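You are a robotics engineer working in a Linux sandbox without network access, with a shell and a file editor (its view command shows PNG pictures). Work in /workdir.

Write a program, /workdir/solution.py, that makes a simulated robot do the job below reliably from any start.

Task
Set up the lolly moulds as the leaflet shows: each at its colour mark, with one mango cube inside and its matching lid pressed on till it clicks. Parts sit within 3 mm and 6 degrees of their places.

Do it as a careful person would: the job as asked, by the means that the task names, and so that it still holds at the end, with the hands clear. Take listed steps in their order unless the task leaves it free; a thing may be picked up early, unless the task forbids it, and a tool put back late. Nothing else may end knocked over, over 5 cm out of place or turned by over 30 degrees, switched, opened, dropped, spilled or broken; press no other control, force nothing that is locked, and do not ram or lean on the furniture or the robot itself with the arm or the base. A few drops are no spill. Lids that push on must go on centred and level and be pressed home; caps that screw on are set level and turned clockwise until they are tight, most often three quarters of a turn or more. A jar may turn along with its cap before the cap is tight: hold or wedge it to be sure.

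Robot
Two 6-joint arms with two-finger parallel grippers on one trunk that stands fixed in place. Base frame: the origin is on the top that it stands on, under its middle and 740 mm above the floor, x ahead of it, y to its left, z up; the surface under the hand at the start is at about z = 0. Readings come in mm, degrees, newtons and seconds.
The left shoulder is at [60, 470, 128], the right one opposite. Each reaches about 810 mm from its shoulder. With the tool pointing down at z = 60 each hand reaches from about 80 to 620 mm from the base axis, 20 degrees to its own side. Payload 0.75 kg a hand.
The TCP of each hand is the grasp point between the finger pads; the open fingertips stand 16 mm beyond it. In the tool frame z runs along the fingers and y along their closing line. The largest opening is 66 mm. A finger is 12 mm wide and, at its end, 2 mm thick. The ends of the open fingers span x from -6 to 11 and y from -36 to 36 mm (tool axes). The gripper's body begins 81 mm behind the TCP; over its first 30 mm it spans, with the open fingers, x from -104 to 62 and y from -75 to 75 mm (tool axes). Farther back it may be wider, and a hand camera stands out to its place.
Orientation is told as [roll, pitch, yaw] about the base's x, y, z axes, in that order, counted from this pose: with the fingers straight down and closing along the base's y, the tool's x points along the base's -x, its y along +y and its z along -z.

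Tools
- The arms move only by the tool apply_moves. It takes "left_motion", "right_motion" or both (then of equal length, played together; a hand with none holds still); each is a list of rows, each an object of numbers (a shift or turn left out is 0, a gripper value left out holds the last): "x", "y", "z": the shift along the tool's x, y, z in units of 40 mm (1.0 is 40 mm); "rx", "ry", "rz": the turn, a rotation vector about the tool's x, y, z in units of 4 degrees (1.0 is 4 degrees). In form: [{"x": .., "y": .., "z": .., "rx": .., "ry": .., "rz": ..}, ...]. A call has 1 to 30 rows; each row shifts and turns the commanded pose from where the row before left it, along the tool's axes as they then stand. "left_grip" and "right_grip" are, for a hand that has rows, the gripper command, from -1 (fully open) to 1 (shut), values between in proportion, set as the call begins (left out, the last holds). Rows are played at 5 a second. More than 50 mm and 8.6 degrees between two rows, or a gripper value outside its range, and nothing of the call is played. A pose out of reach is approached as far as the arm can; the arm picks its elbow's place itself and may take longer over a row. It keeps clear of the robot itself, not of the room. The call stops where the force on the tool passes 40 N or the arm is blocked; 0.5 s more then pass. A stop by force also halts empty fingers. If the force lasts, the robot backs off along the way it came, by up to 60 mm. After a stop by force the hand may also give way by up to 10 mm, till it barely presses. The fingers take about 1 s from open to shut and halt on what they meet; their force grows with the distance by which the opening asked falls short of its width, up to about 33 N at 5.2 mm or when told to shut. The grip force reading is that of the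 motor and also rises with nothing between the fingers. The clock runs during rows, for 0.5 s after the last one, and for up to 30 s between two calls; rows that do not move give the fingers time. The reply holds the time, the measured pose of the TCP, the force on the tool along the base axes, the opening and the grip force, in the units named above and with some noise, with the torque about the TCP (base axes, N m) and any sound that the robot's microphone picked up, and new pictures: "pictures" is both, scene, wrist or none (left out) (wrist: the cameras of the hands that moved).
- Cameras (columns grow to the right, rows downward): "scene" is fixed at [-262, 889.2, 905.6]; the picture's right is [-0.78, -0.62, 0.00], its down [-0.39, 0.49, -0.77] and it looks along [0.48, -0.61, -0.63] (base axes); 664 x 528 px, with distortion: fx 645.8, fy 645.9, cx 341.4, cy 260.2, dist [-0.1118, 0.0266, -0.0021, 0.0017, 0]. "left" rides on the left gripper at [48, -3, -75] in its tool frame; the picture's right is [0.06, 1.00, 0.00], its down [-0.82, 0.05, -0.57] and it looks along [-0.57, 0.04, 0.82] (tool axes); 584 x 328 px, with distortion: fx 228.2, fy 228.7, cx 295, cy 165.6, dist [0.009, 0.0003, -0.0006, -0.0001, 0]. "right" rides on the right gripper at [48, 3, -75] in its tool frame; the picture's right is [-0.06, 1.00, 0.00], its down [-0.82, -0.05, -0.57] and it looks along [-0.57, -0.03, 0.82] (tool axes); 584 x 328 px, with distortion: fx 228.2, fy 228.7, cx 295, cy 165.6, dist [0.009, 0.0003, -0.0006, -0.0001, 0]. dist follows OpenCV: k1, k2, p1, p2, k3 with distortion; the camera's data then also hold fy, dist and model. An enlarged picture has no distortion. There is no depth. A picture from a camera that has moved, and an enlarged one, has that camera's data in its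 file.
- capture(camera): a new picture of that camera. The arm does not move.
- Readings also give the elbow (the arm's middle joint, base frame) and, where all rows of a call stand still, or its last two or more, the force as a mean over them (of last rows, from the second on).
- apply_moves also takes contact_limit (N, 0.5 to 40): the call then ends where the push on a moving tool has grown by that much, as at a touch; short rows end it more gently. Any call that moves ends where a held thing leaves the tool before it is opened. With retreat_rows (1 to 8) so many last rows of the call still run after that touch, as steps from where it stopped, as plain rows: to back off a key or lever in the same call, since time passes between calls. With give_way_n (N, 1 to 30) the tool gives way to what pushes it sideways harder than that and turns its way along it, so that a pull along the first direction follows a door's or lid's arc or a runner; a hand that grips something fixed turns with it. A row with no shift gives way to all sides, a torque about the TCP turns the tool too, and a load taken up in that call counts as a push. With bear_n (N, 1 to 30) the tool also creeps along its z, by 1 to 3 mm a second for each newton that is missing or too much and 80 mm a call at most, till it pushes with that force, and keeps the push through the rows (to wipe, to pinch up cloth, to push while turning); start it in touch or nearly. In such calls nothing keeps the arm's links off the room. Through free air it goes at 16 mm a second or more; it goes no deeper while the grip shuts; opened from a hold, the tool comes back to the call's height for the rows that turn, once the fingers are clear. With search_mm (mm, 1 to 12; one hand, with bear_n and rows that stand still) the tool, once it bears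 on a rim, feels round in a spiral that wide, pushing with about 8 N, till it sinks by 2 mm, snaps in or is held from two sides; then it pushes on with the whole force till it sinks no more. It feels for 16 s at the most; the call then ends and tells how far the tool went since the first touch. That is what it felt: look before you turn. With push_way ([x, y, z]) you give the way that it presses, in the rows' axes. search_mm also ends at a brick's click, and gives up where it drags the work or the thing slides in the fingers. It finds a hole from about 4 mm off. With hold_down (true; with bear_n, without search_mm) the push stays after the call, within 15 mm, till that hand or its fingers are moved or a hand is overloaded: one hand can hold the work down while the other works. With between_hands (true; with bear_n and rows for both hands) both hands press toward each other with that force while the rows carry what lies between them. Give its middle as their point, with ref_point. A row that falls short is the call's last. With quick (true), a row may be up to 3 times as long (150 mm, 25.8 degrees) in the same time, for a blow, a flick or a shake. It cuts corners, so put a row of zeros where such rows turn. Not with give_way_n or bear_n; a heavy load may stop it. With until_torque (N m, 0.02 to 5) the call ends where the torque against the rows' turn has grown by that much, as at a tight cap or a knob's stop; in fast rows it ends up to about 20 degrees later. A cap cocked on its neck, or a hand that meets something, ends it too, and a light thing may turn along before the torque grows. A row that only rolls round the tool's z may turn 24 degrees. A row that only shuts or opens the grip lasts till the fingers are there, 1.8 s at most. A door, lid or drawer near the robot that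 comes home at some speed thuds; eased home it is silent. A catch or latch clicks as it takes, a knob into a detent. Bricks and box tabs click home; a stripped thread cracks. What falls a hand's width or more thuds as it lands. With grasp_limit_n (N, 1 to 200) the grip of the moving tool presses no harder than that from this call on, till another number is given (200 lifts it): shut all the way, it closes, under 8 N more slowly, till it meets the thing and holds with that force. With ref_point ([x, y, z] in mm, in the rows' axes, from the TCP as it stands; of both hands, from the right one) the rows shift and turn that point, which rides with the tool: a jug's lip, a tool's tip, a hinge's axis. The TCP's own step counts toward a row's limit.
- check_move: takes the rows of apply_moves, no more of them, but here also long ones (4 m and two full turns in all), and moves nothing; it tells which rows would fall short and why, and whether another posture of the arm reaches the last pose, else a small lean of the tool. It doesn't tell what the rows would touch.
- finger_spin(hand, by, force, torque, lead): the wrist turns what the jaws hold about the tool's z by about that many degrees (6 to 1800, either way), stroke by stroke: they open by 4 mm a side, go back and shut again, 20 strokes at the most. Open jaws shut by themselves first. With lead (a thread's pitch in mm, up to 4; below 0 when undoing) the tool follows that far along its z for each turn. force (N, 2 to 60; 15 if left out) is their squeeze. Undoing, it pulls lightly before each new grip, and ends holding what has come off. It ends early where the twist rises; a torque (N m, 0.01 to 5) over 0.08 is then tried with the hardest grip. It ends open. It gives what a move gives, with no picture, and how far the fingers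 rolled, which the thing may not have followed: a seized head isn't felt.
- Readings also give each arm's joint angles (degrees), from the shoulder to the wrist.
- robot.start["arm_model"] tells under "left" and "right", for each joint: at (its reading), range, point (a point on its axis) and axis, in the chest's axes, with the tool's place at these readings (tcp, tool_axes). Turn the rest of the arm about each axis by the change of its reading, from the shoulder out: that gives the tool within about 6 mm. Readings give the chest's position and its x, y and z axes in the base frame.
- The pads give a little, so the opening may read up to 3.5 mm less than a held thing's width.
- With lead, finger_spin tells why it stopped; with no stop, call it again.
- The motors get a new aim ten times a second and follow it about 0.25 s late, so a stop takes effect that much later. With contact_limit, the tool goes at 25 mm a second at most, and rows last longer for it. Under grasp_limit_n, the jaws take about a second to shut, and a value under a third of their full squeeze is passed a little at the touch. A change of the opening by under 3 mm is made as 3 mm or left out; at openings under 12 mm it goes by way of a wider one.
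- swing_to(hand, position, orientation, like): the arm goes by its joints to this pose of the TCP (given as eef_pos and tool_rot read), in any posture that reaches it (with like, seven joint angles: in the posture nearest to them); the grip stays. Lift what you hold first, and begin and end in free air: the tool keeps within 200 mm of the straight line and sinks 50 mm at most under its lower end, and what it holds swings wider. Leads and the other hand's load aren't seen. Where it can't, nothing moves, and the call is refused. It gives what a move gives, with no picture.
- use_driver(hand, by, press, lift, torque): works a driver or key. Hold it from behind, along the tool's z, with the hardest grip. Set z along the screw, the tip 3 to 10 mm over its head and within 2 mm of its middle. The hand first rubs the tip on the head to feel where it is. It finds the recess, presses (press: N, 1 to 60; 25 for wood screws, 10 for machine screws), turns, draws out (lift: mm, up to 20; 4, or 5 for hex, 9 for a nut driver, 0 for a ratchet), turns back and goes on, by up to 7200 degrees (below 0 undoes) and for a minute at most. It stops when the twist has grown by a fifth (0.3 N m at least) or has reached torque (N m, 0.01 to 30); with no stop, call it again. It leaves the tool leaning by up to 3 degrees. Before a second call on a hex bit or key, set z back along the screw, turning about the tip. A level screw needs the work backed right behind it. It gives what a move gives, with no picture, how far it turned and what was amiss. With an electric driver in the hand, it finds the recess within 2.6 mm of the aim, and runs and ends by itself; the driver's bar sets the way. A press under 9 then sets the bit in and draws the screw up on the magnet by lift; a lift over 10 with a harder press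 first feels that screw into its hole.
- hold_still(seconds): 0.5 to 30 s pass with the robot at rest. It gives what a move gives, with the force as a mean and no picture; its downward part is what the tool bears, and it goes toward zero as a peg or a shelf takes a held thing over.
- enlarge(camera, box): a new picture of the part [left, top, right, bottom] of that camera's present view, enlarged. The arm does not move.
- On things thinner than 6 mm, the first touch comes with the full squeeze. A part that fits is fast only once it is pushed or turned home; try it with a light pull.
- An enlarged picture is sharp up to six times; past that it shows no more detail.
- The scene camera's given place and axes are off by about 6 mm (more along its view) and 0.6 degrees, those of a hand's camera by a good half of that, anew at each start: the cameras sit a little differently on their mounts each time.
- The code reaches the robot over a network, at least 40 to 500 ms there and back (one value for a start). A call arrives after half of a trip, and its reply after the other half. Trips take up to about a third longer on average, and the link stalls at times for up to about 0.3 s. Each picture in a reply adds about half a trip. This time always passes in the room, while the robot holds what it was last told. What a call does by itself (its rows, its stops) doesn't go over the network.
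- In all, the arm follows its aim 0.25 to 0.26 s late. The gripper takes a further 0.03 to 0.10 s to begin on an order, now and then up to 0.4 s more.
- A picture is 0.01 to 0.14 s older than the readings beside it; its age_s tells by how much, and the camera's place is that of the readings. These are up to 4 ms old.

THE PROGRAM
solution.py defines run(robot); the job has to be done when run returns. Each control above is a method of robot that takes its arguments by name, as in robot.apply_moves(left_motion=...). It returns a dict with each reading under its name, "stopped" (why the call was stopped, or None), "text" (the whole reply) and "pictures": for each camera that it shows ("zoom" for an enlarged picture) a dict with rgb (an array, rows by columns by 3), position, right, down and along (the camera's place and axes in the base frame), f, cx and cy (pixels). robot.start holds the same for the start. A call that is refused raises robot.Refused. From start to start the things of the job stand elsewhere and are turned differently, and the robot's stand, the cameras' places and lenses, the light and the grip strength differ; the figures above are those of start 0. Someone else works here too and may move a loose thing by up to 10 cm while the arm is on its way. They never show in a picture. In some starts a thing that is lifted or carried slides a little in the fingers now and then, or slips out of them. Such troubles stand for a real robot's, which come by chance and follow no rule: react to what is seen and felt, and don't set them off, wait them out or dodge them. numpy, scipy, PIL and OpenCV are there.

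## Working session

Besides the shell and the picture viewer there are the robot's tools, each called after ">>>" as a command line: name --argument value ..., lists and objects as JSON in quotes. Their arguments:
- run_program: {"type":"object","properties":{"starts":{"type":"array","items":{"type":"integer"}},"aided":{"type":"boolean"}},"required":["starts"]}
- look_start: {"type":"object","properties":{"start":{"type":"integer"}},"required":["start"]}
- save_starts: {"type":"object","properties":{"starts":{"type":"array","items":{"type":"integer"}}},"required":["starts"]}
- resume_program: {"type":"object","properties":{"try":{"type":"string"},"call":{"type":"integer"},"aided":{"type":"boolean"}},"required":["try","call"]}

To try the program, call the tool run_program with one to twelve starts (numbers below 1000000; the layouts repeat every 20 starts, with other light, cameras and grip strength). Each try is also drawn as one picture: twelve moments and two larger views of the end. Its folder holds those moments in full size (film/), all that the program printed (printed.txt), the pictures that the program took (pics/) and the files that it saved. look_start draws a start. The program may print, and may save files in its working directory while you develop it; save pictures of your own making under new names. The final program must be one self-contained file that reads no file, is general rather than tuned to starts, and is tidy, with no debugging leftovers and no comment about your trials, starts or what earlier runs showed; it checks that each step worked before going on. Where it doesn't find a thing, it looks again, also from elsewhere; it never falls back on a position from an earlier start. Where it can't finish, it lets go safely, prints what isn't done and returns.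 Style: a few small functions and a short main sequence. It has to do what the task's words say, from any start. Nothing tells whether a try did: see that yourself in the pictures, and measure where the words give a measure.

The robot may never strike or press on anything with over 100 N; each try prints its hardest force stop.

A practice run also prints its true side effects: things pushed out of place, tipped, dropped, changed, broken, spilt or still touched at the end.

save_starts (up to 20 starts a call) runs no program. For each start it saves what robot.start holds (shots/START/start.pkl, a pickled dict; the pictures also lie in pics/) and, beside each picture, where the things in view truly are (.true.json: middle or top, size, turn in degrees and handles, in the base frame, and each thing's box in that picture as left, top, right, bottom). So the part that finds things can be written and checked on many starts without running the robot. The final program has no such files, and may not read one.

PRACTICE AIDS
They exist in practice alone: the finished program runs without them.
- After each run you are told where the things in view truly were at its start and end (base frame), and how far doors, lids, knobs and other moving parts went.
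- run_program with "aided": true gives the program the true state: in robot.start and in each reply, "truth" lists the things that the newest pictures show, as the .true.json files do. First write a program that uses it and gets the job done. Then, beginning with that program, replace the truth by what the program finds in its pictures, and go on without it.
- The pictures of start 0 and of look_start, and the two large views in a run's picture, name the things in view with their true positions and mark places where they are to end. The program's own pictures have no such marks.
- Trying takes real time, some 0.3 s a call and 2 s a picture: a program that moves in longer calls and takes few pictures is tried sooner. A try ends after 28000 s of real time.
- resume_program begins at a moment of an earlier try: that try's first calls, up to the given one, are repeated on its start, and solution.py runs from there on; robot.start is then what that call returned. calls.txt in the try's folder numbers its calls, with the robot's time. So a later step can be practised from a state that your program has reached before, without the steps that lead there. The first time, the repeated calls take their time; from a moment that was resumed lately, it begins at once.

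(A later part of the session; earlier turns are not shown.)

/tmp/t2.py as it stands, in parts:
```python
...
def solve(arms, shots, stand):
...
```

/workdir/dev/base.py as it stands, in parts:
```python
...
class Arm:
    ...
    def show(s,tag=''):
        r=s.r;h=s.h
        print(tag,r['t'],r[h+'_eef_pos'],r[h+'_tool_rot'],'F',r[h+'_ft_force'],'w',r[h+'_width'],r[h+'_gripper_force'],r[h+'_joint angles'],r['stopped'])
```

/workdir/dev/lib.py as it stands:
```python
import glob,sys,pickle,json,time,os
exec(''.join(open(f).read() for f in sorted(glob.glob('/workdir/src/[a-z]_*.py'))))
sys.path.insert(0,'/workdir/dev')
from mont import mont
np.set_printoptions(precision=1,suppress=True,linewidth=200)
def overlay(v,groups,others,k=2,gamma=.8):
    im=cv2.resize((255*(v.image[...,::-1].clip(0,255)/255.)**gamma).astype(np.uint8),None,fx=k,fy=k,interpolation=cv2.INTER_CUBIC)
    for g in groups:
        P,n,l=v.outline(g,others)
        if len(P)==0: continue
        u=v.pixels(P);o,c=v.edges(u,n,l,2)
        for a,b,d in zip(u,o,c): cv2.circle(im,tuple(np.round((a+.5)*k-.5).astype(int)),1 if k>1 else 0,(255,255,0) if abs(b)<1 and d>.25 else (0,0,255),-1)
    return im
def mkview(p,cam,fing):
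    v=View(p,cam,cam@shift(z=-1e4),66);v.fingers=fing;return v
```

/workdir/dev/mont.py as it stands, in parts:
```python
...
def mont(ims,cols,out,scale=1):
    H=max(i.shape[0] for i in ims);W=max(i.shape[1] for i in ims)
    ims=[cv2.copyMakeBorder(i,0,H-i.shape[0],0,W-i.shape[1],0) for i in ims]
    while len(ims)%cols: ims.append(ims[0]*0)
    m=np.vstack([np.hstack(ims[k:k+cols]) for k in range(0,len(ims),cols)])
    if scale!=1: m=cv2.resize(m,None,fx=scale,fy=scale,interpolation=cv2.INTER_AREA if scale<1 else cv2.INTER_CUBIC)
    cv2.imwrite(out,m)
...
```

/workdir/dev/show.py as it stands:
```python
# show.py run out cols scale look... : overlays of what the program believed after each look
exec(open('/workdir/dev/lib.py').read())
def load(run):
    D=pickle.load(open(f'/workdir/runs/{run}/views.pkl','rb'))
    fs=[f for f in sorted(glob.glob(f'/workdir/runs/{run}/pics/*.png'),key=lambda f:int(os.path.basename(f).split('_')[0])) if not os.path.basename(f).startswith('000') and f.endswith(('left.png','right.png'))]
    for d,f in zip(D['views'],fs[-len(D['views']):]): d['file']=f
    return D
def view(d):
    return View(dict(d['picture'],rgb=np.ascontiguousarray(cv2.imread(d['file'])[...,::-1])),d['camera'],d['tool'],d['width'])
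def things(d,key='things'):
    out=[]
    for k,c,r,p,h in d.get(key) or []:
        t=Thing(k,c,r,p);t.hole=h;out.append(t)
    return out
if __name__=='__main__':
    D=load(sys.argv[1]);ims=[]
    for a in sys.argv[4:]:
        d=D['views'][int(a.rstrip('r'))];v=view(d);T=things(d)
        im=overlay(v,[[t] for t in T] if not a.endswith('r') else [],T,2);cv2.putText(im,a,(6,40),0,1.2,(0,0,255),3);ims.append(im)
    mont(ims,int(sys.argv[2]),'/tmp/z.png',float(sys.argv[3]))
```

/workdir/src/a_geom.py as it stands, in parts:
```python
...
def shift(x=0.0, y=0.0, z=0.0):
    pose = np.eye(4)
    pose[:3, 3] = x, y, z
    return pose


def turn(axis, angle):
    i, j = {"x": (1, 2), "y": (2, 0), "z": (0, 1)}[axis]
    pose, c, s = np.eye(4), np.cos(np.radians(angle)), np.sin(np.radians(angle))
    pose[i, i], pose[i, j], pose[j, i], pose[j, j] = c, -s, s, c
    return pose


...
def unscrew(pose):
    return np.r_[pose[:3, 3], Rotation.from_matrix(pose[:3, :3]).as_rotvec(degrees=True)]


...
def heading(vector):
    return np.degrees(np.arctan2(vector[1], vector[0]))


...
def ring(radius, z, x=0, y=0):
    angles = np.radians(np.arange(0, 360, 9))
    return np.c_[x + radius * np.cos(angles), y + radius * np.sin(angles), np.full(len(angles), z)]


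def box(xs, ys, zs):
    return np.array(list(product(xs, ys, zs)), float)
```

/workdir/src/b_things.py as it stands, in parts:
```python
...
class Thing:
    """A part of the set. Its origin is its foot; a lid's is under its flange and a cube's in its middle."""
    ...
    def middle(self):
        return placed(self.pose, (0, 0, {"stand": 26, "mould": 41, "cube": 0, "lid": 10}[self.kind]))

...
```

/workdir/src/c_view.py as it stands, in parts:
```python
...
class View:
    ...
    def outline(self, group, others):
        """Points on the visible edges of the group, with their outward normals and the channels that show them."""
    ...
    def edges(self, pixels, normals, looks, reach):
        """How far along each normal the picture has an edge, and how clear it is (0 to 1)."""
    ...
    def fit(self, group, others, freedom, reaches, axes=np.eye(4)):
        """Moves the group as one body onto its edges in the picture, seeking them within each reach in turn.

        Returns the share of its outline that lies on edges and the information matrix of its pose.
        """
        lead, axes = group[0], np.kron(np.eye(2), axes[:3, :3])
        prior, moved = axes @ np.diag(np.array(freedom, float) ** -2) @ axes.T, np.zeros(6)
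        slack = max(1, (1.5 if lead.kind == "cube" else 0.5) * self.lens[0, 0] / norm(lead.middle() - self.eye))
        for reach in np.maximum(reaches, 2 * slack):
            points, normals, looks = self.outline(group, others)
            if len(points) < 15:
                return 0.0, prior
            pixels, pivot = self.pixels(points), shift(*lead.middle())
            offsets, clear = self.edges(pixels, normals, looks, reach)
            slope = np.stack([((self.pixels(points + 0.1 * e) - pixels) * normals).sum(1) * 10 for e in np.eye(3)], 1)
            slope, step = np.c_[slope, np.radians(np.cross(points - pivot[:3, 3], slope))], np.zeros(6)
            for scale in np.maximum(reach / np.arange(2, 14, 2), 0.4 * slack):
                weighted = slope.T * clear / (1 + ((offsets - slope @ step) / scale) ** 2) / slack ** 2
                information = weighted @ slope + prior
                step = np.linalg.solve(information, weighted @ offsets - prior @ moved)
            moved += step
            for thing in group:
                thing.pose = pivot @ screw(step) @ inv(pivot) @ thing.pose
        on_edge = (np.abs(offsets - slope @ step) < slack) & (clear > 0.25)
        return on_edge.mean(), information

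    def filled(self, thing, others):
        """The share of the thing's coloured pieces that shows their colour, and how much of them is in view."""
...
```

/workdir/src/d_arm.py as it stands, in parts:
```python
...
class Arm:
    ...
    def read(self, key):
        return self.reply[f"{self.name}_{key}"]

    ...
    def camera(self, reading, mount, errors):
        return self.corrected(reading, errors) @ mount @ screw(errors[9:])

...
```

View /tmp/z.png

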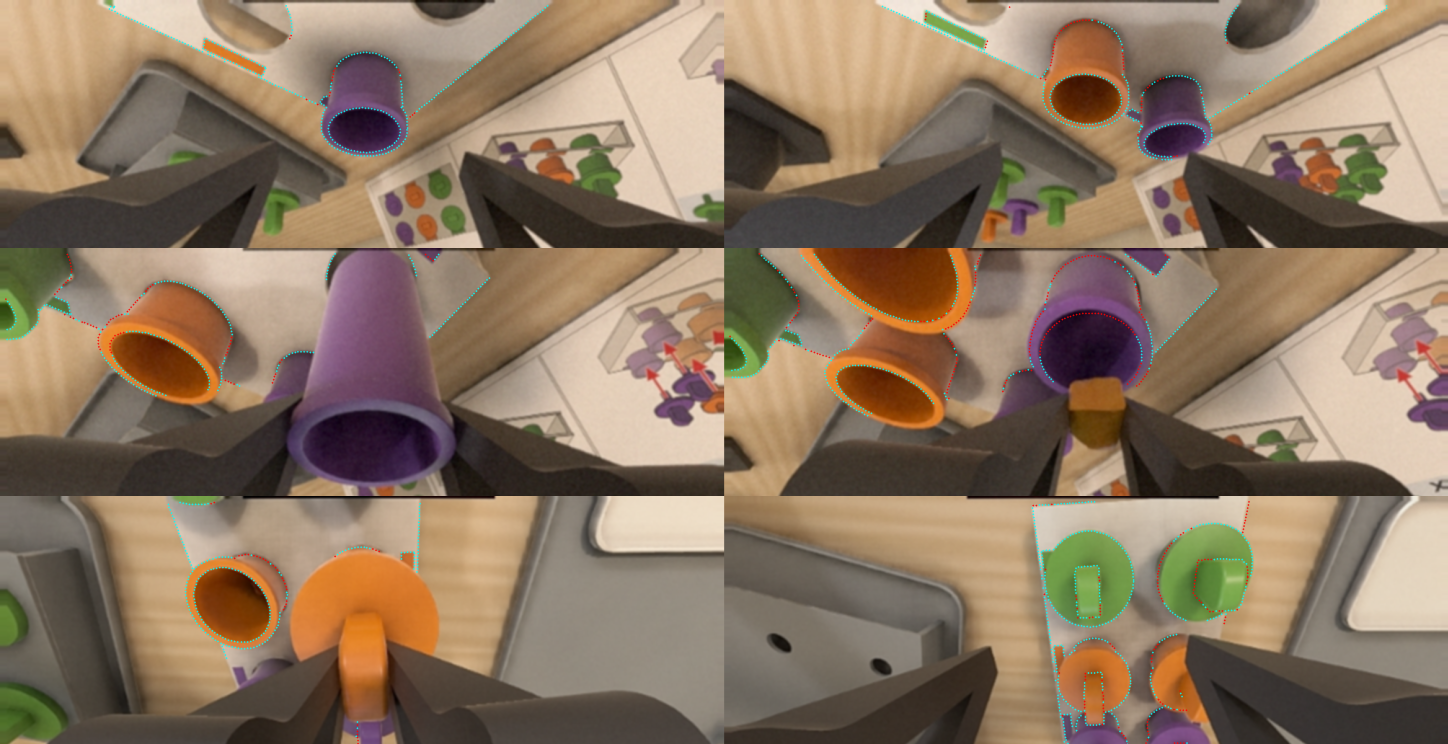

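```bash
cd /workdir; python3 - <<'E'
p='src/c_view.py'; s=open(p).read()
a=s.index('        slack = max(1,'); b=s.index('            moved += step')
s=s[:a]+'''        for reach in reaches:
            points, normals, looks = self.outline(group, others)
            if len(points) < 15:
                return 0.0, prior
            pixels, pivot = self.pixels(points), shift(*lead.middle())
            slack = np.maximum(1, (1.5 if lead.kind == "cube" else 0.6) * self.lens[0, 0] / ((points - self.eye) @ self.camera[:3, 2]))
            reach = max(reach, 2 * np.median(slack))
            offsets, clear = self.edges(pixels, normals, looks, reach)
            slope = np.stack([((self.pixels(points + 0.1 * e) - pixels) * normals).sum(1) * 10 for e in np.eye(3)], 1)
            slope, step = np.c_[slope, np.radians(np.cross(points - pivot[:3, 3], slope))], np.zeros(6)
            for scale in reach / np.arange(2, 14, 2):
                weighted = slope.T * clear / (1 + ((offsets - slope @ step) / np.maximum(scale, 0.4 * slack)) ** 2) / slack ** 2
                information = weighted @ slope + prior
                step = np.linalg.solve(information, weighted @ offsets - prior @ moved)
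'''+s[b:]
open(p,'w').write(s)
E
cat > /tmp/b.py <<'E'
exec(open('/workdir/dev/show.py').read().split("if __name__")[0])
D=load('007_start3');data=[]
for i in (63,66,67,70,73,77,78,81,64,68,71,74,79,82,65,69,80,83):
    d=D['views'][i];v=view(d);T=things(d)
    for t in T:
        if t.kind!='lid' or norm(t.middle()-v.eye)>230 or v.filled(t,T)[1]<.45: continue
        held=t.pose[2,3]>110
        if t.hole and t.hole[:2]==(0,35): continue
        t.pose=shift(*t.pose[:3,3])@turn('z',heading(t.pose[:,0]) if held or t.hole else -106)
        if t.hole: t.pose[2,3]=83.5
        data.append((v,t,T,t.pose.copy(),held,i))
print(len(data))
old=Thing.parts;X=None
def parts(s,eye):
    if s.kind!='lid': return old(s,eye)
    R,Th,y,x0,x1,z1,x2,z2,x3,z3=X
    handle=np.concatenate([box((-x,x),(-y,y),[z]) for x,z in ((x0,Th),(x1,z1),(x2,z2),(x3,z3))])
    p=[(np.r_[ring(R,0),ring(R,Th)],s.colour),(handle,s.colour)];return p if eye[2]>0 else p[::-1]
Thing.parts=parts
def ev(x,show=False):
    global X
    X=x;S=[]
    for v,t,T,pose,held,i in data:
        t.pose=pose.copy();s=v.fit([t],T,(5,5,5,.2,.2,3),(5,3,0))[0]
        p,n,l=v.outline([t],T);o,cl=v.edges(v.pixels(p),n,l,3);S.append(np.minimum(np.abs(o)*cl+1.0*(1-cl),1.5).mean())
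        if show:
            z=t.pose[2,3];a=t.pose.copy();v.fit([t],T,(5,5,5,5,5,3),(3,3,0));print(f"{i}{'h' if held else ''}:{s:.2f} z{z:.1f} t{unscrew(inv(a)@t.pose)[3:5]}",end=' | ');t.pose=a
    return np.mean(S)
x=np.array([27,8,5.8,9.3,12.2,38,10.5,44,6,47.5]);best=ev(x);print(best)
for st in (1,.5):
  for rep in range(2):
    for j in range(1,10):
      for sg in(-1,1):
        y=x.copy();y[j]+=sg*st*(.4 if j==2 else 1);e=ev(y)
        if e<best-2e-4:x,best=y,e;break
    print(x.tolist(),round(best,3))
ev(x,True)
ims=[]
for v,t,T,pose,held,i in data[::3]:
    u=(v.pixels(t.middle())*3).astype(int);x0=np.clip(u[0]-200,0,584*3-400);y0=np.clip(u[1]-150,0,328*3-400);ims.append(overlay(v,[[t]],T,3)[y0:y0+400,x0:x0+400])
mont(ims[:12],4,'/tmp/z.png',.9)
E
python3 /tmp/b.py
```

```text
29
0.4743336781624717
[27.0, 9.0, 5.3999999999999995, 9.3, 12.2, 37.0, 10.5, 44.0, 6.0, 47.5] 0.445
[27.0, 9.0, 5.3999999999999995, 9.3, 12.2, 37.0, 10.5, 44.0, 6.0, 47.5] 0.445
[27.0, 9.5, 5.6, 8.8, 12.2, 36.5, 11.0, 44.0, 5.5, 47.0] 0.431
[27.0, 9.5, 5.6, 8.8, 12.2, 36.0, 11.0, 44.0, 5.5, 47.5] 0.43
63:0.84 z48.6 t[ 0.3 -0.2] | 63:0.97 z50.4 t[-0.1 -0.2] | 63:0.86 z49.4 t[ 0.  -0.6] | 66:0.90 z50.4 t[1.1 0.2] | 66:0.81 z48.3 t[ 0.3 -0.8] | 67:0.90 z50.5 t[ 0.5 -1.3] | 67:0.87 z48.6 t[-0.1 -0.6] | 70:0.97 z49.7 t[-0.  -1.3] | 70:0.90 z50.8 t[ 0.3 -1. ] | 73:0.74 z48.2 t[ 1.  -0.2] | 73:0.88 z50.2 t[0.4 0.4] | 77:0.98 z50.8 t[0.2 0.1] | 78:0.87 z50.8 t[ 0.5 -2. ] | 81:0.92 z50.2 t[-0.2 -1. ] | 64h:0.96 z137.4 t[-0.4 -0. ] | 68h:0.91 z136.5 t[-0.9 -1.6] | 71h:0.96 z134.3 t[-0.4 -0.1] | 71:0.83 z81.2 t[-0.3 -0.3] | 74h:0.94 z136.8 t[-0.7 -0.4] | 79h:0.91 z135.6 t[-1.  -0.9] | 82h:0.97 z136.9 t[-0.7 -0.8] | 82:0.88 z81.4 t[-0.5  0.2] | 65:0.97 z82.8 t[-0.1  0.3] | 69:0.83 z81.5 t[ 0.1 -0.6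] | 80:0.91 z83.5 t[-0.1  0.2] | 80:0.84 z81.5 t[0.1 0.4] | 83:0.90 z82.6 t[ 0.1 -0.2] | 83:0.83 z81.1 t[-0.2 -0.5] | 83:0.89 z80.2 t[-0.   0.4] | 
```

View /tmp/z.png

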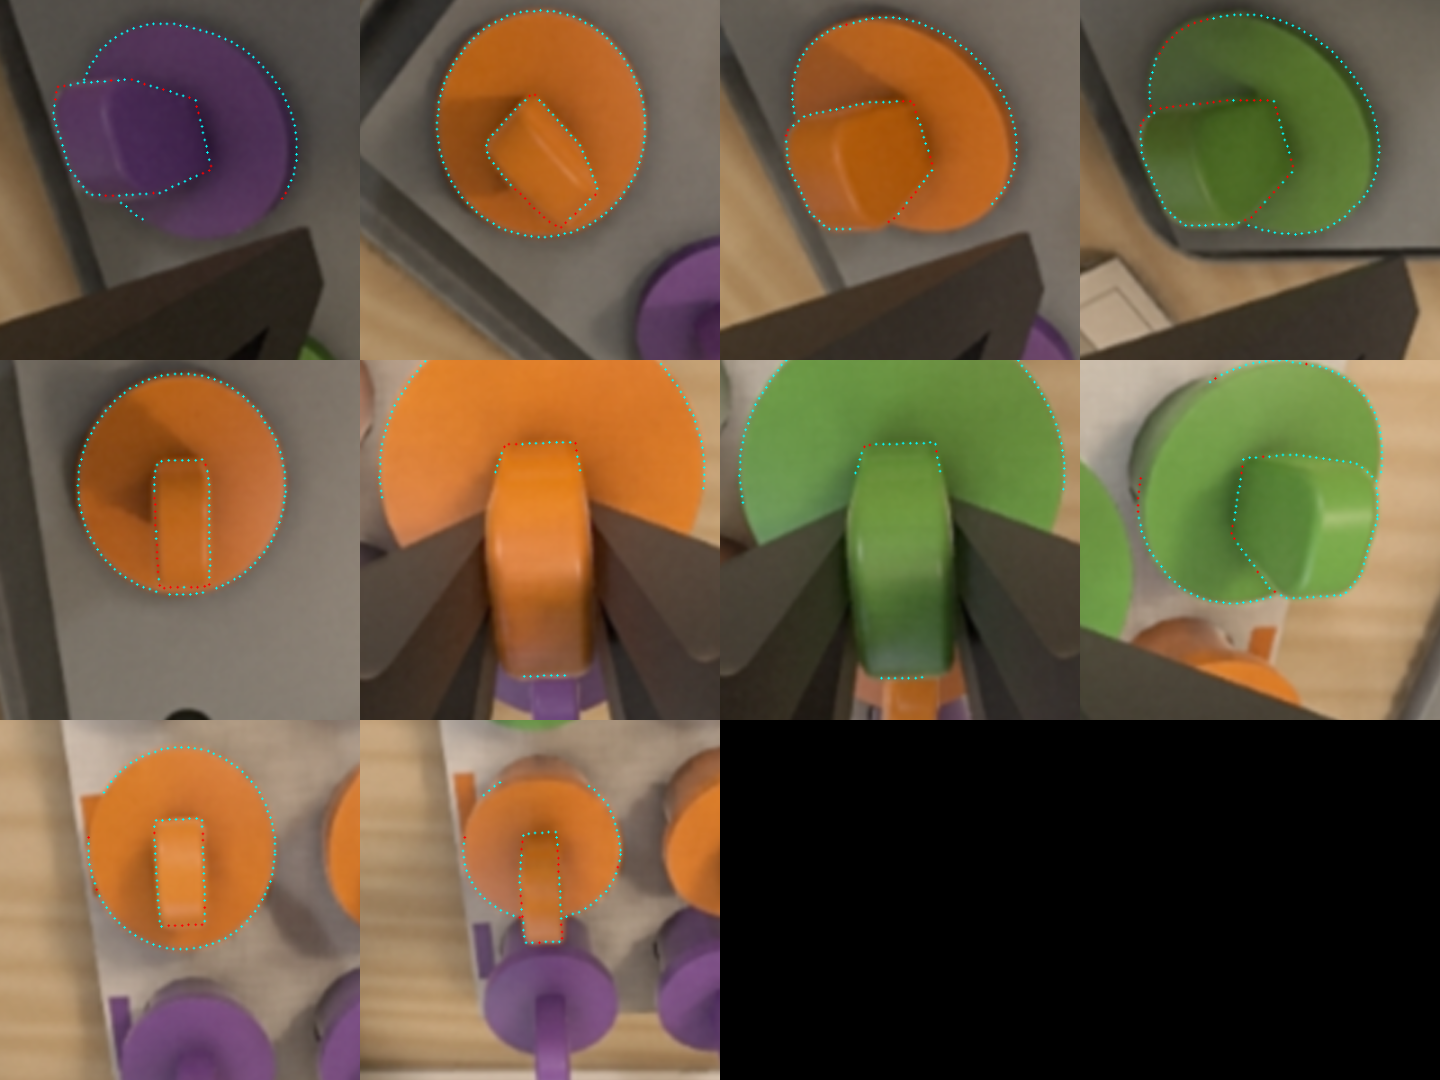

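```bash
cd /workdir && ls && ls src dev runs && wc -l src/* && cat build.sh && cat src/a_geom.py src/b_things.py
```

```text
__pycache__
build.sh
dev
old
pics
runs
shots
solution.py
src
start0
dev:
a1.py
a2.py
base.py
e1.py
kin.py
lg.sh
lib.py
mont.py
plan_all.py
show.py
vis.py
vis0.py
wrap.py

runs:
002_start1
003_start14
004_start4
004_start7
005_start16
005_start2
006_start14
007_start3
008_start14
008_start3
009_start3
010_start3

src:
a_geom.py
b_things.py
c_view.py
d_arm.py
e_scene.py
f_plan.py
g_steps.py
   83 src/a_geom.py
   69 src/b_things.py
  169 src/c_view.py
  112 src/d_arm.py
   64 src/e_scene.py
   68 src/f_plan.py
  173 src/g_steps.py
  738 total
#!/bin/bash
cd /workdir; cat src/[a-z]_*.py > solution.py
if [ "$1" != final ]; then cat dev/wrap.py $1 >> solution.py; fi
python3 -m py_compile solution.py && wc -l solution.py
"""Sets up the lolly moulds in the leaflet's order: moulds, then mango cubes, then lids.

Each arm first calibrates itself on the stand. All things are then located by fitting their outlines in the
hand cameras' pictures, and each is looked at before it is taken, while it is held and after it is put down.
Lengths are in mm and angles in degrees; a pose is a 4 x 4 matrix.
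"""
from itertools import product

import cv2
import numpy as np
from numpy.linalg import inv, norm
from scipy.optimize import least_squares
from scipy.spatial.transform import Rotation

COLOURS = ("green", "orange", "purple")
HOLES = [(x, y, colour) for x, colour in zip((-70, 0, 70), COLOURS) for y in (-35, 35)]


# ---------------------------------------------------------------- geometry

def shift(x=0.0, y=0.0, z=0.0):
    pose = np.eye(4)
    pose[:3, 3] = x, y, z
    return pose


def turn(axis, angle):
    i, j = {"x": (1, 2), "y": (2, 0), "z": (0, 1)}[axis]
    pose, c, s = np.eye(4), np.cos(np.radians(angle)), np.sin(np.radians(angle))
    pose[i, i], pose[i, j], pose[j, i], pose[j, j] = c, -s, s, c
    return pose


def frame(rotation, position):
    pose = shift(*position)
    pose[:3, :3] = rotation
    return pose


def screw(step):
    """The pose given by a shift and a rotation vector."""
    return frame(Rotation.from_rotvec(step[3:], degrees=True).as_matrix(), step[:3])


def unscrew(pose):
    return np.r_[pose[:3, 3], Rotation.from_matrix(pose[:3, :3]).as_rotvec(degrees=True)]


def placed(pose, points):
    return np.asarray(points, float) @ pose[:3, :3].T + pose[:3, 3]


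def heading(vector):
    return np.degrees(np.arctan2(vector[1], vector[0]))


def lean(pose):
    """The angle between the pose's z axis and the vertical."""
    return np.degrees(np.arccos(np.clip(pose[2, 2], -1, 1)))


def apart(a, b):
    return norm((a - b)[:3, 3])


def near(a, b, distance, angle):
    miss = unscrew(inv(a) @ b)
    return norm(miss[:3]) < distance and norm(miss[3:]) < angle


def pointing(azimuth, tilt):
    """A tool that points down, its camera looking toward the azimuth, then tilted that way."""
    return turn("z", azimuth) @ turn("y", 180 - tilt)


def ring(radius, z, x=0, y=0):
    angles = np.radians(np.arange(0, 360, 9))
    return np.c_[x + radius * np.cos(angles), y + radius * np.sin(angles), np.full(len(angles), z)]


def box(xs, ys, zs):
    return np.array(list(product(xs, ys, zs)), float)



# ---------------------------------------------------------------- the things

# How each kind may rest, the turn after which it looks the same, and its height once it is in the stand.
RESTS = {"stand": [shift()], "mould": [shift(z=3.5)], "cube": [shift(z=16)], "lid": [shift(z=49)]}
SYMMETRY = {"stand": 360, "mould": 15, "cube": 90, "lid": 180}
SEAT = {"mould": 7, "cube": 20, "lid": 83.5}


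class Thing:
    """A part of the set. Its origin is its foot; a lid's is under its flange and a cube's in its middle."""

    def __init__(self, kind, colour, rest, pose=None):
        self.kind, self.colour, self.rest, self.pose = kind, colour, rest, pose
        self.hole = self.seen = None

    def middle(self):
        return placed(self.pose, (0, 0, {"stand": 26, "mould": 41, "cube": 0, "lid": 10}[self.kind]))

    def levelled(self):
        return shift(*self.pose[:2, 3]) @ turn("z", heading((self.pose @ inv(self.rest))[:, 0])) @ self.rest

    def parts(self, eye):
        """Convex pieces with their look, in the order in which they cover each other for this eye."""
        c = self.colour
        if self.kind == "stand":
            plate = box(range(-112, 113, 28), range(-70, 71, 35), [52])
            parts = [(np.r_[plate, plate - (0, 0, 52)], None), (plate, "white")]
            for x, y, mark in HOLES:
                parts += [(ring(21.4, 52, x, y), "dark"), (box((x - 16, x + 16), np.sign(y) * np.r_[60, 68], [52]), mark)]
            return parts
        if self.kind == "mould":
            foot = ring(20.8, 45) if self.hole else ring(19, 0)
            parts = [(np.r_[foot, ring(22, 76)], c), (np.r_[ring(24, 76), ring(24, 82)], c)]
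            return parts + [(ring(20, 82), "dark")] * bool(eye[2] > 92)
        if self.kind == "lid":
            profile = [(9.3, 8), (12.2, 38), (10.5, 44), (6, 47.5)]
            handle = np.concatenate([box((-x, x), (-5.8, 5.8), [z]) for x, z in profile])
            parts = [(np.r_[ring(27, 0), ring(27, 8)], c), (handle, c)]
            return parts if eye[2] > 0 else parts[::-1]
        return [] if self.hole else [(box((-8.2, 8.2), (-8.2, 8.2), (-8, 8)), c)]

    def distance(self, points):
        """Roughly how far the points are from the thing."""
        x, y, z = np.abs((points - self.middle()) @ self.pose[:3, :3]).T
        if self.kind == "stand":
            return np.max([x - 112, y - 70, z - 26], 0)
        if self.kind == "mould":
            return np.maximum(np.hypot(x, y) - 24, z - 41)
        if self.kind == "lid":
            return np.minimum(np.maximum(np.hypot(x, y) - 27, z - 2), np.max([x - 13, y - 6, z - 38], 0))
        return np.max([x, y, z], 0) - 11


def finger(width, side, margin):
    """The corners of one finger in the tool frame."""
    sections = [(-1, 9, 2, 16 + margin), (-24, 26, 22, -42), (-20, 20, 22, -70)]
    return np.concatenate([box((a - margin, b + margin), side * (width / 2 + np.r_[-margin, thick + margin]), [z])
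                           for a, b, thick, z in sections])


def hand(width):
    """Points on the fingers, their rail and the cameras, in the tool frame."""
    fingers = np.r_[finger(width, -1, 0), finger(width, 1, 0)].reshape(2, 3, 4, 3)
    edges = np.linspace(fingers[:, 0], fingers[:, 1], 7).reshape(-1, 3)
    rail = box((-20, 20), range(-75, 76, 15), [-81])
    cameras = [box([x], (-22, 0, 22), [z]) for x, z in ((40, -80), (60, -70), (72, -90), (-50, -88), (-78, -90), (-104, -92), (-120, -116))]
    return np.concatenate([edges, rail, *cameras])
```

```bash
cd /workdir && cat src/c_view.py
```

```text
# ---------------------------------------------------------------- seeing

# Mixes of red, green and blue in which a piece is brighter than its surroundings.
CHANNELS = {"green": (-0.75, 1, -0.5), "purple": (0.3, -1.3, 1), "orange": (1, -1, -0.5), "mango": (0.6, 0.1, -1),
            "white": (0, 0, 1), "dark": (-0.33, -0.33, -0.33), "shade": (0.6, 0.6, 0.6)}
# How far a fit may shift and turn a thing, along and about three axes.
ANY_POSE = (20, 20, 20, 5, 5, 5)
ON_SURFACE = (20, 20, 1.0, 0.15, 0.15, 20)


class View:
    """One picture of a hand camera."""

    def __init__(self, picture, camera, tool, width):
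        self.camera, self.eye, self.size = camera, camera[:3, 3], np.array(picture["rgb"].shape[1::-1])
        self.lens = np.array([[picture["f"], 0, picture["cx"]], [0, picture["fy"], picture["cy"]], [0, 0, 1]])
        maps = cv2.initUndistortRectifyMap(self.lens, np.array(picture["dist"], float), None, self.lens, self.size, cv2.CV_32FC1)
        straight = cv2.remap(picture["rgb"].astype(np.float32), *maps, cv2.INTER_CUBIC, borderMode=cv2.BORDER_REPLICATE)
        self.image = cv2.GaussianBlur(straight, (0, 0), 0.7).clip(0)
        self.fingers = np.zeros(self.image.shape[:2], np.uint8)
        for side in (-1, 1):
            corners = self.pixels(placed(tool, finger(width, side, 1.5)))
            cv2.fillConvexPoly(self.fingers, cv2.convexHull(corners.round().astype(np.int32)), 1)
        r, g, b = np.moveaxis(self.image / (self.image.max(2, keepdims=True) + 8), 2, 0)
        tints = {"green": (g - np.maximum(r, b) - 0.06) / 0.12, "purple": (np.minimum(r, b) - g - 0.03) / 0.1,
                 "orange": np.minimum(r - g - 0.3, r - b - 0.42) / 0.12,
                 "mango": np.minimum(r - b - 0.5, 0.52 - r + g) / 0.1 * (r > g)}
        self.tint = {name: np.clip(tint, 0, 1) for name, tint in tints.items()}

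    def pixels(self, points):
        local = (points - self.eye) @ self.camera[:3, :3]
        return local[..., :2] / np.maximum(local[..., 2:], 5) * self.lens.diagonal()[:2] + self.lens[:2, 2]

    def sample(self, image, pixels):
        pixels = pixels.astype(np.float32)
        return cv2.remap(image, pixels[..., 0], pixels[..., 1], cv2.INTER_LINEAR)

    def overlapping(self, thing, others):
        """Those of the others that may touch the thing in the picture."""
        rays = np.array([t.middle() - self.eye for t in (thing, *others)])
        ranges = norm(rays, axis=1)
        cones = np.arcsin(np.minimum([{"stand": 150, "cube": 25}.get(t.kind, 55) for t in (thing, *others)] / ranges, 1))
        angles = np.arccos(np.clip(rays @ rays[0] / ranges / ranges[0], -1, 1))
        return [t for t, touches in zip(others, (angles < cones + cones[0])[1:]) if touches and t is not thing]

    def draw(self, things):
        """A picture of piece numbers, and for each number its thing, its look and its outline's corners."""
        numbers, pieces = np.zeros(self.fingers.shape, np.int32), [(None, None, None)]
        for thing in sorted(things, key=lambda t: (t.kind != "stand", -norm(t.middle() - self.eye))):
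            for corners, look in thing.parts(placed(inv(thing.pose), self.eye)):
                corners = placed(thing.pose, corners)
                corners = corners[(corners - self.eye) @ self.camera[:3, 2] > 15]
                if len(corners) > 2:
                    pixels = self.pixels(corners).astype(np.float32)
                    hull = cv2.convexHull(pixels, returnPoints=False)[:, 0]
                    cv2.fillConvexPoly(numbers, (pixels[hull] * 16).round().astype(np.int32), len(pieces), shift=4)
                    pieces.append((thing, look, corners[np.r_[hull, hull[0]]]))
        numbers[self.fingers > 0] = len(pieces)
        return numbers, pieces + [(None, None, None)]

    def outline(self, group, others):
        """Points on the visible edges of the group, with their outward normals and the channels that show them."""
        numbers, pieces = self.draw([*group, *(t for t in self.overlapping(group[0], others) if t not in group)])
        found = [(np.zeros((0, 3)), np.zeros((0, 2)), np.zeros(0, "U6"))]
        for number, (thing, look, corners) in enumerate(pieces):
            if thing not in group or look is None:
                continue
            sides = np.diff(self.pixels(corners), axis=0)
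            lengths = np.r_[0, np.cumsum(norm(sides, axis=1))]
            spots = np.arange(1, lengths[-1], 2.5)
            nearness = 1 / ((corners - self.eye) @ self.camera[:3, 2])
            points = np.stack([np.interp(spots, lengths, c * nearness) / np.interp(spots, lengths, nearness) for c in corners.T], -1)
            normals = sides[np.searchsorted(lengths, spots) - 1, ::-1] * (1, -1)
            normals /= norm(normals, axis=1, keepdims=True)
            pixels = self.pixels(points)
            inside = ((pixels > 4) & (pixels < self.size - 5)).all(1)
            if thing.kind == "stand" and look not in COLOURS:
                # The plate's edges are sharp only where they hide its sides.
                downward = ((self.pixels(points - (0, 0, 4)) - pixels) * normals).sum(1)
                inside &= downward * (1 if look == "white" else -1) < 0.7
            points, normals, pixels = points[inside], normals[inside], pixels[inside]
            inner, outer = (numbers[tuple((pixels + d * normals).round().astype(int).T[::-1])] for d in (-1.5, 2.5))
            alike = np.array([piece[1] == look for piece in pieces])[outer]
            own = np.array([piece[0] is thing and thing.kind == "lid" for piece in pieces])[outer]
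            keep = (inner == number) & (outer < number) & (own | ~alike)
            found.append((points[keep], normals[keep], np.where(alike, "shade", look)[keep]))
        return map(np.concatenate, zip(*found))

    def edges(self, pixels, normals, looks, reach):
        """How far along each normal the picture has an edge, and how clear it is (0 to 1)."""
        steps = np.arange(-reach - 1, reach + 1.1, 0.5)
        mixes = np.array([CHANNELS[look] for look in looks])
        values = (self.sample(self.image, pixels[:, None] + steps[:, None] * normals[:, None]) * mixes[:, None]).sum(2)
        drop, steps, rows = values[:, :-2] - values[:, 2:], steps[1:-1], np.arange(len(pixels))
        drop[looks == "shade"] = np.abs(drop[looks == "shade"])
        peak = (drop[:, 1:-1] >= drop[:, :-2]) & (drop[:, 1:-1] >= drop[:, 2:])
        best = np.argmax(drop[:, 1:-1] * peak * np.exp(-0.5 * (steps[1:-1] / reach) ** 2), 1)
        a, b, c = (drop[rows, best + i] for i in range(3))
        offsets = steps[best + 1] + 0.25 * np.clip((a - c) / np.minimum(a - 2 * b + c, -1e-3), -1, 1)
        return offsets, np.clip((b - 1.5) / 6, 0, 1) * peak[rows, best]

    def fit(self, group, others, freedom, reaches, axes=np.eye(4)):
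        """Moves the group as one body onto its edges in the picture, seeking them within each reach in turn.

        Returns the share of its outline that lies on edges and the information matrix of its pose.
        """
        lead, axes = group[0], np.kron(np.eye(2), axes[:3, :3])
        prior, moved = axes @ np.diag(np.array(freedom, float) ** -2) @ axes.T, np.zeros(6)
        for reach in reaches:
            points, normals, looks = self.outline(group, others)
            if len(points) < 15:
                return 0.0, prior
            pixels, pivot = self.pixels(points), shift(*lead.middle())
            slack = np.maximum(1, (1.5 if lead.kind == "cube" else 0.6) * self.lens[0, 0] / ((points - self.eye) @ self.camera[:3, 2]))
            reach = max(reach, 2 * np.median(slack))
            offsets, clear = self.edges(pixels, normals, looks, reach)
            slope = np.stack([((self.pixels(points + 0.1 * e) - pixels) * normals).sum(1) * 10 for e in np.eye(3)], 1)
            slope, step = np.c_[slope, np.radians(np.cross(points - pivot[:3, 3], slope))], np.zeros(6)
            for scale in reach / np.arange(2, 14, 2):
                weighted = slope.T * clear / (1 + ((offsets - slope @ step) / np.maximum(scale, 0.4 * slack)) ** 2) / slack ** 2
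                information = weighted @ slope + prior
                step = np.linalg.solve(information, weighted @ offsets - prior @ moved)
            moved += step
            for thing in group:
                thing.pose = pivot @ screw(step) @ inv(pivot) @ thing.pose
        on_edge = (np.abs(offsets - slope @ step) < slack) & (clear > 0.25)
        return on_edge.mean(), information

    def filled(self, thing, others):
        """The share of the thing's coloured pieces that shows their colour, and how much of them is in view."""
        numbers, pieces = self.draw([thing, *self.overlapping(thing, others)])
        own = [(n, look, corners) for n, (owner, look, corners) in enumerate(pieces) if owner is thing and look in self.tint]
        if not own:
            return 0.0, 0.0
        tints = np.concatenate([self.tint[look][numbers == n] for n, look, _ in own])
        whole = cv2.contourArea(cv2.convexHull(self.pixels(np.concatenate([c for _, _, c in own])).astype(np.float32)))
        inside = sum((numbers == n).sum() for n, piece in enumerate(pieces) if piece[0] is thing)
        return tints.sum() / max(len(tints), 1), inside / max(whole, 1)

    def guesses(self, thing, others, count):
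        """The poses at which the thing, resting as it does, would best cover free pixels of its colours."""
        numbers, pieces = self.draw(others)
        free = np.array([owner is None or owner.kind == "stand" for owner, _, _ in pieces[:-1]] + [False])[numbers]
        pieces = [(p[::max(1, len(p) // 11)], look) for p, look in thing.parts((0, 0, 0)) if look in self.tint]
        maps = {look: cv2.GaussianBlur(self.tint[look] * free, (0, 0), 1.5) for _, look in pieces}
        steps = np.arange(-400, 401, 5.0)
        spots = box(self.eye[0] + steps, self.eye[1] + steps, [0])
        pixels = self.pixels(spots + (0, 0, {"cube": 17, "lid": 55}.get(thing.kind, 45)))
        likely = ((pixels > 0) & (pixels < self.size)).all(1) & (norm(spots - self.eye, axis=1) < 560)
        if thing.kind != "stand":
            likely &= self.sample(maps[thing.colour], pixels[None])[0] > 0.15
        spots = spots[likely]
        if len(spots) == 0:
            return []
        yaws = {"stand": range(0, 360, 5), "mould": [0]}.get(thing.kind, range(0, SYMMETRY[thing.kind], 30))
        rests = [turn("z", yaw) @ thing.rest for yaw in yaws]
        scores = np.zeros((len(rests), len(spots)))
        for (i, rest), (corners, look) in product(enumerate(rests), pieces):
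            for scale, weight in ((0.7, 1.0), (2.0, -0.5)):
                points = placed(rest, corners.mean(0) + scale * (corners - corners.mean(0)))
                scores[i] += weight * self.sample(maps[look], self.pixels(spots[:, None] + points)).mean(1) / len(pieces)
        poses = []
        while len(poses) < count and scores.max() > 0.2:
            i, k = np.unravel_index(scores.argmax(), scores.shape)
            poses.append(shift(*spots[k]) @ rests[i])
            scores[:, norm(spots - spots[k], axis=1) < 18] = 0
        return poses
```

```bash
cd /workdir && cat src/d_arm.py src/e_scene.py
```

```text
# ---------------------------------------------------------------- the arms

class Arm:
    """One arm. Its poses are true ones: the readings, corrected by the calibrated errors."""

    # Expected errors: six joint offsets, the sag of three joints, the camera's shift and turn on its mount.
    SPREAD = np.r_[[2.0] * 6, [0.3] * 3, [3.5] * 3, [0.35] * 3]

    def __init__(self, robot, name):
        self.robot, self.name, self.reply = robot, name, robot.start
        model = robot.start["arm_model"][name]
        joints = np.array([model["point"][i] for i in (1, 3, 5)] + [model["tcp"]])
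        self.shoulder = joints[0] + robot.start["chest position"]
        self.links = norm(np.diff(joints, axis=0), axis=1)
        self.errors = np.zeros(len(self.SPREAD))
        self.held = self.in_hand = None

    def read(self, key):
        return self.reply[f"{self.name}_{key}"]

    def forward(self, q):
        pose = shift(*self.shoulder) @ turn("z", q[0]) @ turn("y", q[1]) @ shift(z=self.links[0]) @ turn("y", q[2])
        return pose @ shift(z=self.links[1]) @ turn("z", q[3]) @ turn("y", q[4]) @ turn("z", q[5]) @ shift(z=self.links[2])

    def wrist(self, pose):
        return pose[:3, 3] - self.links[2] * pose[:3, 2] - self.shoulder

    def joints(self, pose):
        wrist, (upper, fore, _) = self.wrist(pose), self.links
        bend = np.arccos(np.clip((wrist @ wrist - upper ** 2 - fore ** 2) / (2 * upper * fore), -1, 1))
        slope = heading((wrist[2], norm(wrist[:2]))) - heading((upper + fore * np.cos(bend), fore * np.sin(bend)))
        m = (turn("z", heading(wrist)) @ turn("y", slope + np.degrees(bend))).T @ pose
        return np.array([heading(wrist), slope, np.degrees(bend), heading(m[:, 2]), lean(m), heading((-m[2, 0], m[2, 1]))])

    def corrected(self, pose, errors):
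        q = self.joints(pose)
        upper, fore, hand = np.sin(np.radians(np.cumsum(q[[1, 2, 4]])))
        sag = np.array([0, errors[6] * (upper + 0.6 * fore), errors[7] * fore, 0, errors[8] * hand, 0])
        return self.forward(q + errors[:6] + sag) @ inv(self.forward(q)) @ pose

    def reading(self):
        rotation = Rotation.from_euler("xyz", self.read("tool_rot"), degrees=True).as_matrix()
        return frame(rotation, self.read("eef_pos")) @ pointing(0, 0)

    def pose(self):
        return self.corrected(self.reading(), self.errors)

    def camera(self, reading, mount, errors):
        return self.corrected(reading, errors) @ mount @ screw(errors[9:])

    def look(self):
        picture = self.robot.capture(camera=self.name)["pictures"][self.name]
        axes = Rotation.from_matrix(np.c_[picture["right"], picture["down"], picture["along"]]).as_matrix()
        reading = self.reading()
        self.mount = inv(reading) @ frame(axes, picture["position"])
        return View(picture, self.camera(reading, self.mount, self.errors), self.pose(), self.read("width"))

    def play(self, rows, grip=None, **options):
        if grip is not None:
            options[f"{self.name}_grip"] = float(np.clip(1 - grip / 33, -1, 1))
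        self.reply = self.robot.apply_moves(**{f"{self.name}_motion": rows}, **options)
        return not self.reply["stopped"]

    def move(self, *poses, step=30, **options):
        """Goes straight from pose to pose; false if it was stopped."""
        now, rows = self.reading(), []
        for pose in poses:
            goal = self.corrected(pose, -self.errors)
            goal = goal @ inv(self.corrected(goal, self.errors)) @ pose
            way, spin = goal[:3, 3] - now[:3, 3], unscrew(inv(now) @ goal)[3:]
            count = int(max(norm(way) / step, norm(spin) / 7)) + 1
            for _ in range(count):
                row = np.r_[way @ now[:3, :3], spin] / count
                rows.append(dict(zip(("x", "y", "z", "rx", "ry", "rz"), (row / ((40,) * 3 + (4,) * 3)).tolist())))
                now = now @ screw(row)
        return all(self.play(rows[i:i + 30], **options) for i in range(0, len(rows), 30))

    def settle(self, pose, within=0.7):
        """Corrects for the joints' friction until the tool is at the pose."""
        for _ in range(7):
            if near(self.pose(), pose, within, within) or not self.move(pose, step=10):
                break

    def within_reach(self, pose, limit=596):
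        """The pose, drawn in level toward the shoulder as far as the arm needs."""
        wrist = self.wrist(pose)
        excess = max(0, 1 - np.sqrt(max(limit ** 2 - wrist[2] ** 2, 0)) / norm(wrist[:2]))
        return shift(*(-excess * wrist[:2])) @ pose

    def raised(self, pose):
        """The pose, lifted until the hand and what it holds pass over everything on the table."""
        points = hand(self.read("width"))
        if self.held:
            points = np.r_[points, placed(self.in_hand, [(0, 0, -40 * (self.held.kind == "lid") - 10)])]
        return self.within_reach(shift(z=max(0, 145 - placed(pose, points)[:, 2].min())) @ pose)

    def travel(self, goal, **options):
        """Goes over the things to the goal. The tool turns as the joints would turn it, so none runs into its limit."""
        start = self.pose()
        if near(start, goal, 25, 20):
            return self.move(goal, **options)
        up, over = self.raised(start), self.raised(goal)
        a, b = self.joints(up), self.joints(over)
        count = int(max(apart(up, over) / 30, norm(b - a) / 8)) + 1
        route = [self.raised(frame(self.forward(a + f * (b - a))[:3, :3], (up + f * (over - up))[:3, 3]))
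                 for f in np.arange(1, count + 1) / count]
        return self.move(up, *route, goal, **options)

    def park(self):
        rest = shift(230, self.shoulder[1] * 1.1, 230) @ pointing(0, 0)
        return near(self.pose(), rest, 40, 20) or self.travel(rest)


# ---------------------------------------------------------------- what is on the table

# Each kind and colour of part, and how many there are of it.
PARTS = {("stand", "white"): 1, **{(kind, colour): 2 for kind in ("mould", "lid") for colour in COLOURS}, ("cube", "mango"): 6}


class Scene:
    """What is known of the things on the table."""

    def __init__(self):
        self.things = []

    @property
    def stand(self):
        return next((t for t in self.things if t.kind == "stand"), None)

    def missing(self):
        return [part for part, count in PARTS.items() if sum((t.kind, t.colour) == part for t in self.things) < count]

    def seat(self, hole, kind):
        return self.stand.pose @ shift(hole[0], hole[1], SEAT[kind])

    def locate(self, view, thing):
        """Fits the thing to the picture. If it isn't there, it keeps its pose and false is returned."""
        group = [thing] + [t for t in self.things if t.hole and thing is self.stand]
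        before, reset = [t.pose for t in group], thing.levelled() @ inv(thing.pose)
        for t in group:
            t.pose = reset @ t.pose
        view.fit(group, self.things, ON_SURFACE, (10, 8, 6, 4, 3))
        if thing.kind in ("lid", "cube"):
            trials = [Thing(thing.kind, thing.colour, thing.rest, shift(*thing.middle()) @ turn("z", yaw) @ shift(*-thing.middle()) @ thing.pose)
                      for yaw in range(0, SYMMETRY[thing.kind], 15)]
            others = [t for t in self.things if t is not thing]
            thing.pose = max(trials, key=lambda t: view.fit([t], others, (1, 1, 0.1, 0.1, 0.1, 8), (3, 0))[0]).pose
        score = view.fit(group, self.things, ON_SURFACE, (3, 0, 0))[0]
        if score > 0.6 and (len(group) > 1 or view.filled(thing, self.things)[0] > 0.45):
            thing.seen = view
            return True
        for t, pose in zip(group, before):
            t.pose = pose
        return False

    def discover(self, view):
        for kind, colour in self.missing():
            for rest in RESTS[kind]:
                for pose in view.guesses(Thing(kind, colour, rest), self.things, 8):
                    thing = Thing(kind, colour, rest, pose)
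                    free = lambda: all(t.distance(thing.middle()[None])[0] > 5 for t in self.things)
                    if free() and self.locate(view, thing) and free() and (kind == "stand" or view.filled(thing, self.things)[1] > 0.5):
                        self.things.append(thing)

    def update(self, view, held=None):
        """Checks the loose things that the picture should show, and takes in those that it shows anew."""
        doubted = []
        for thing in [t for t in self.things if t.kind != "stand" and not t.hole and t is not held]:
            colour, visible = view.filled(thing, self.things)
            if visible > 0.55 and (colour < 0.4 or norm(thing.middle() - view.eye) < 220) and not self.locate(view, thing):
                doubted.append(thing)
        self.things = [t for t in self.things if t not in doubted]
        self.discover(view)
        self.things += [t for t in doubted if view.filled(t, self.things)[0] > 0.4
                        and all(norm(t.middle() - other.middle()) > 35 for other in self.things)]
```

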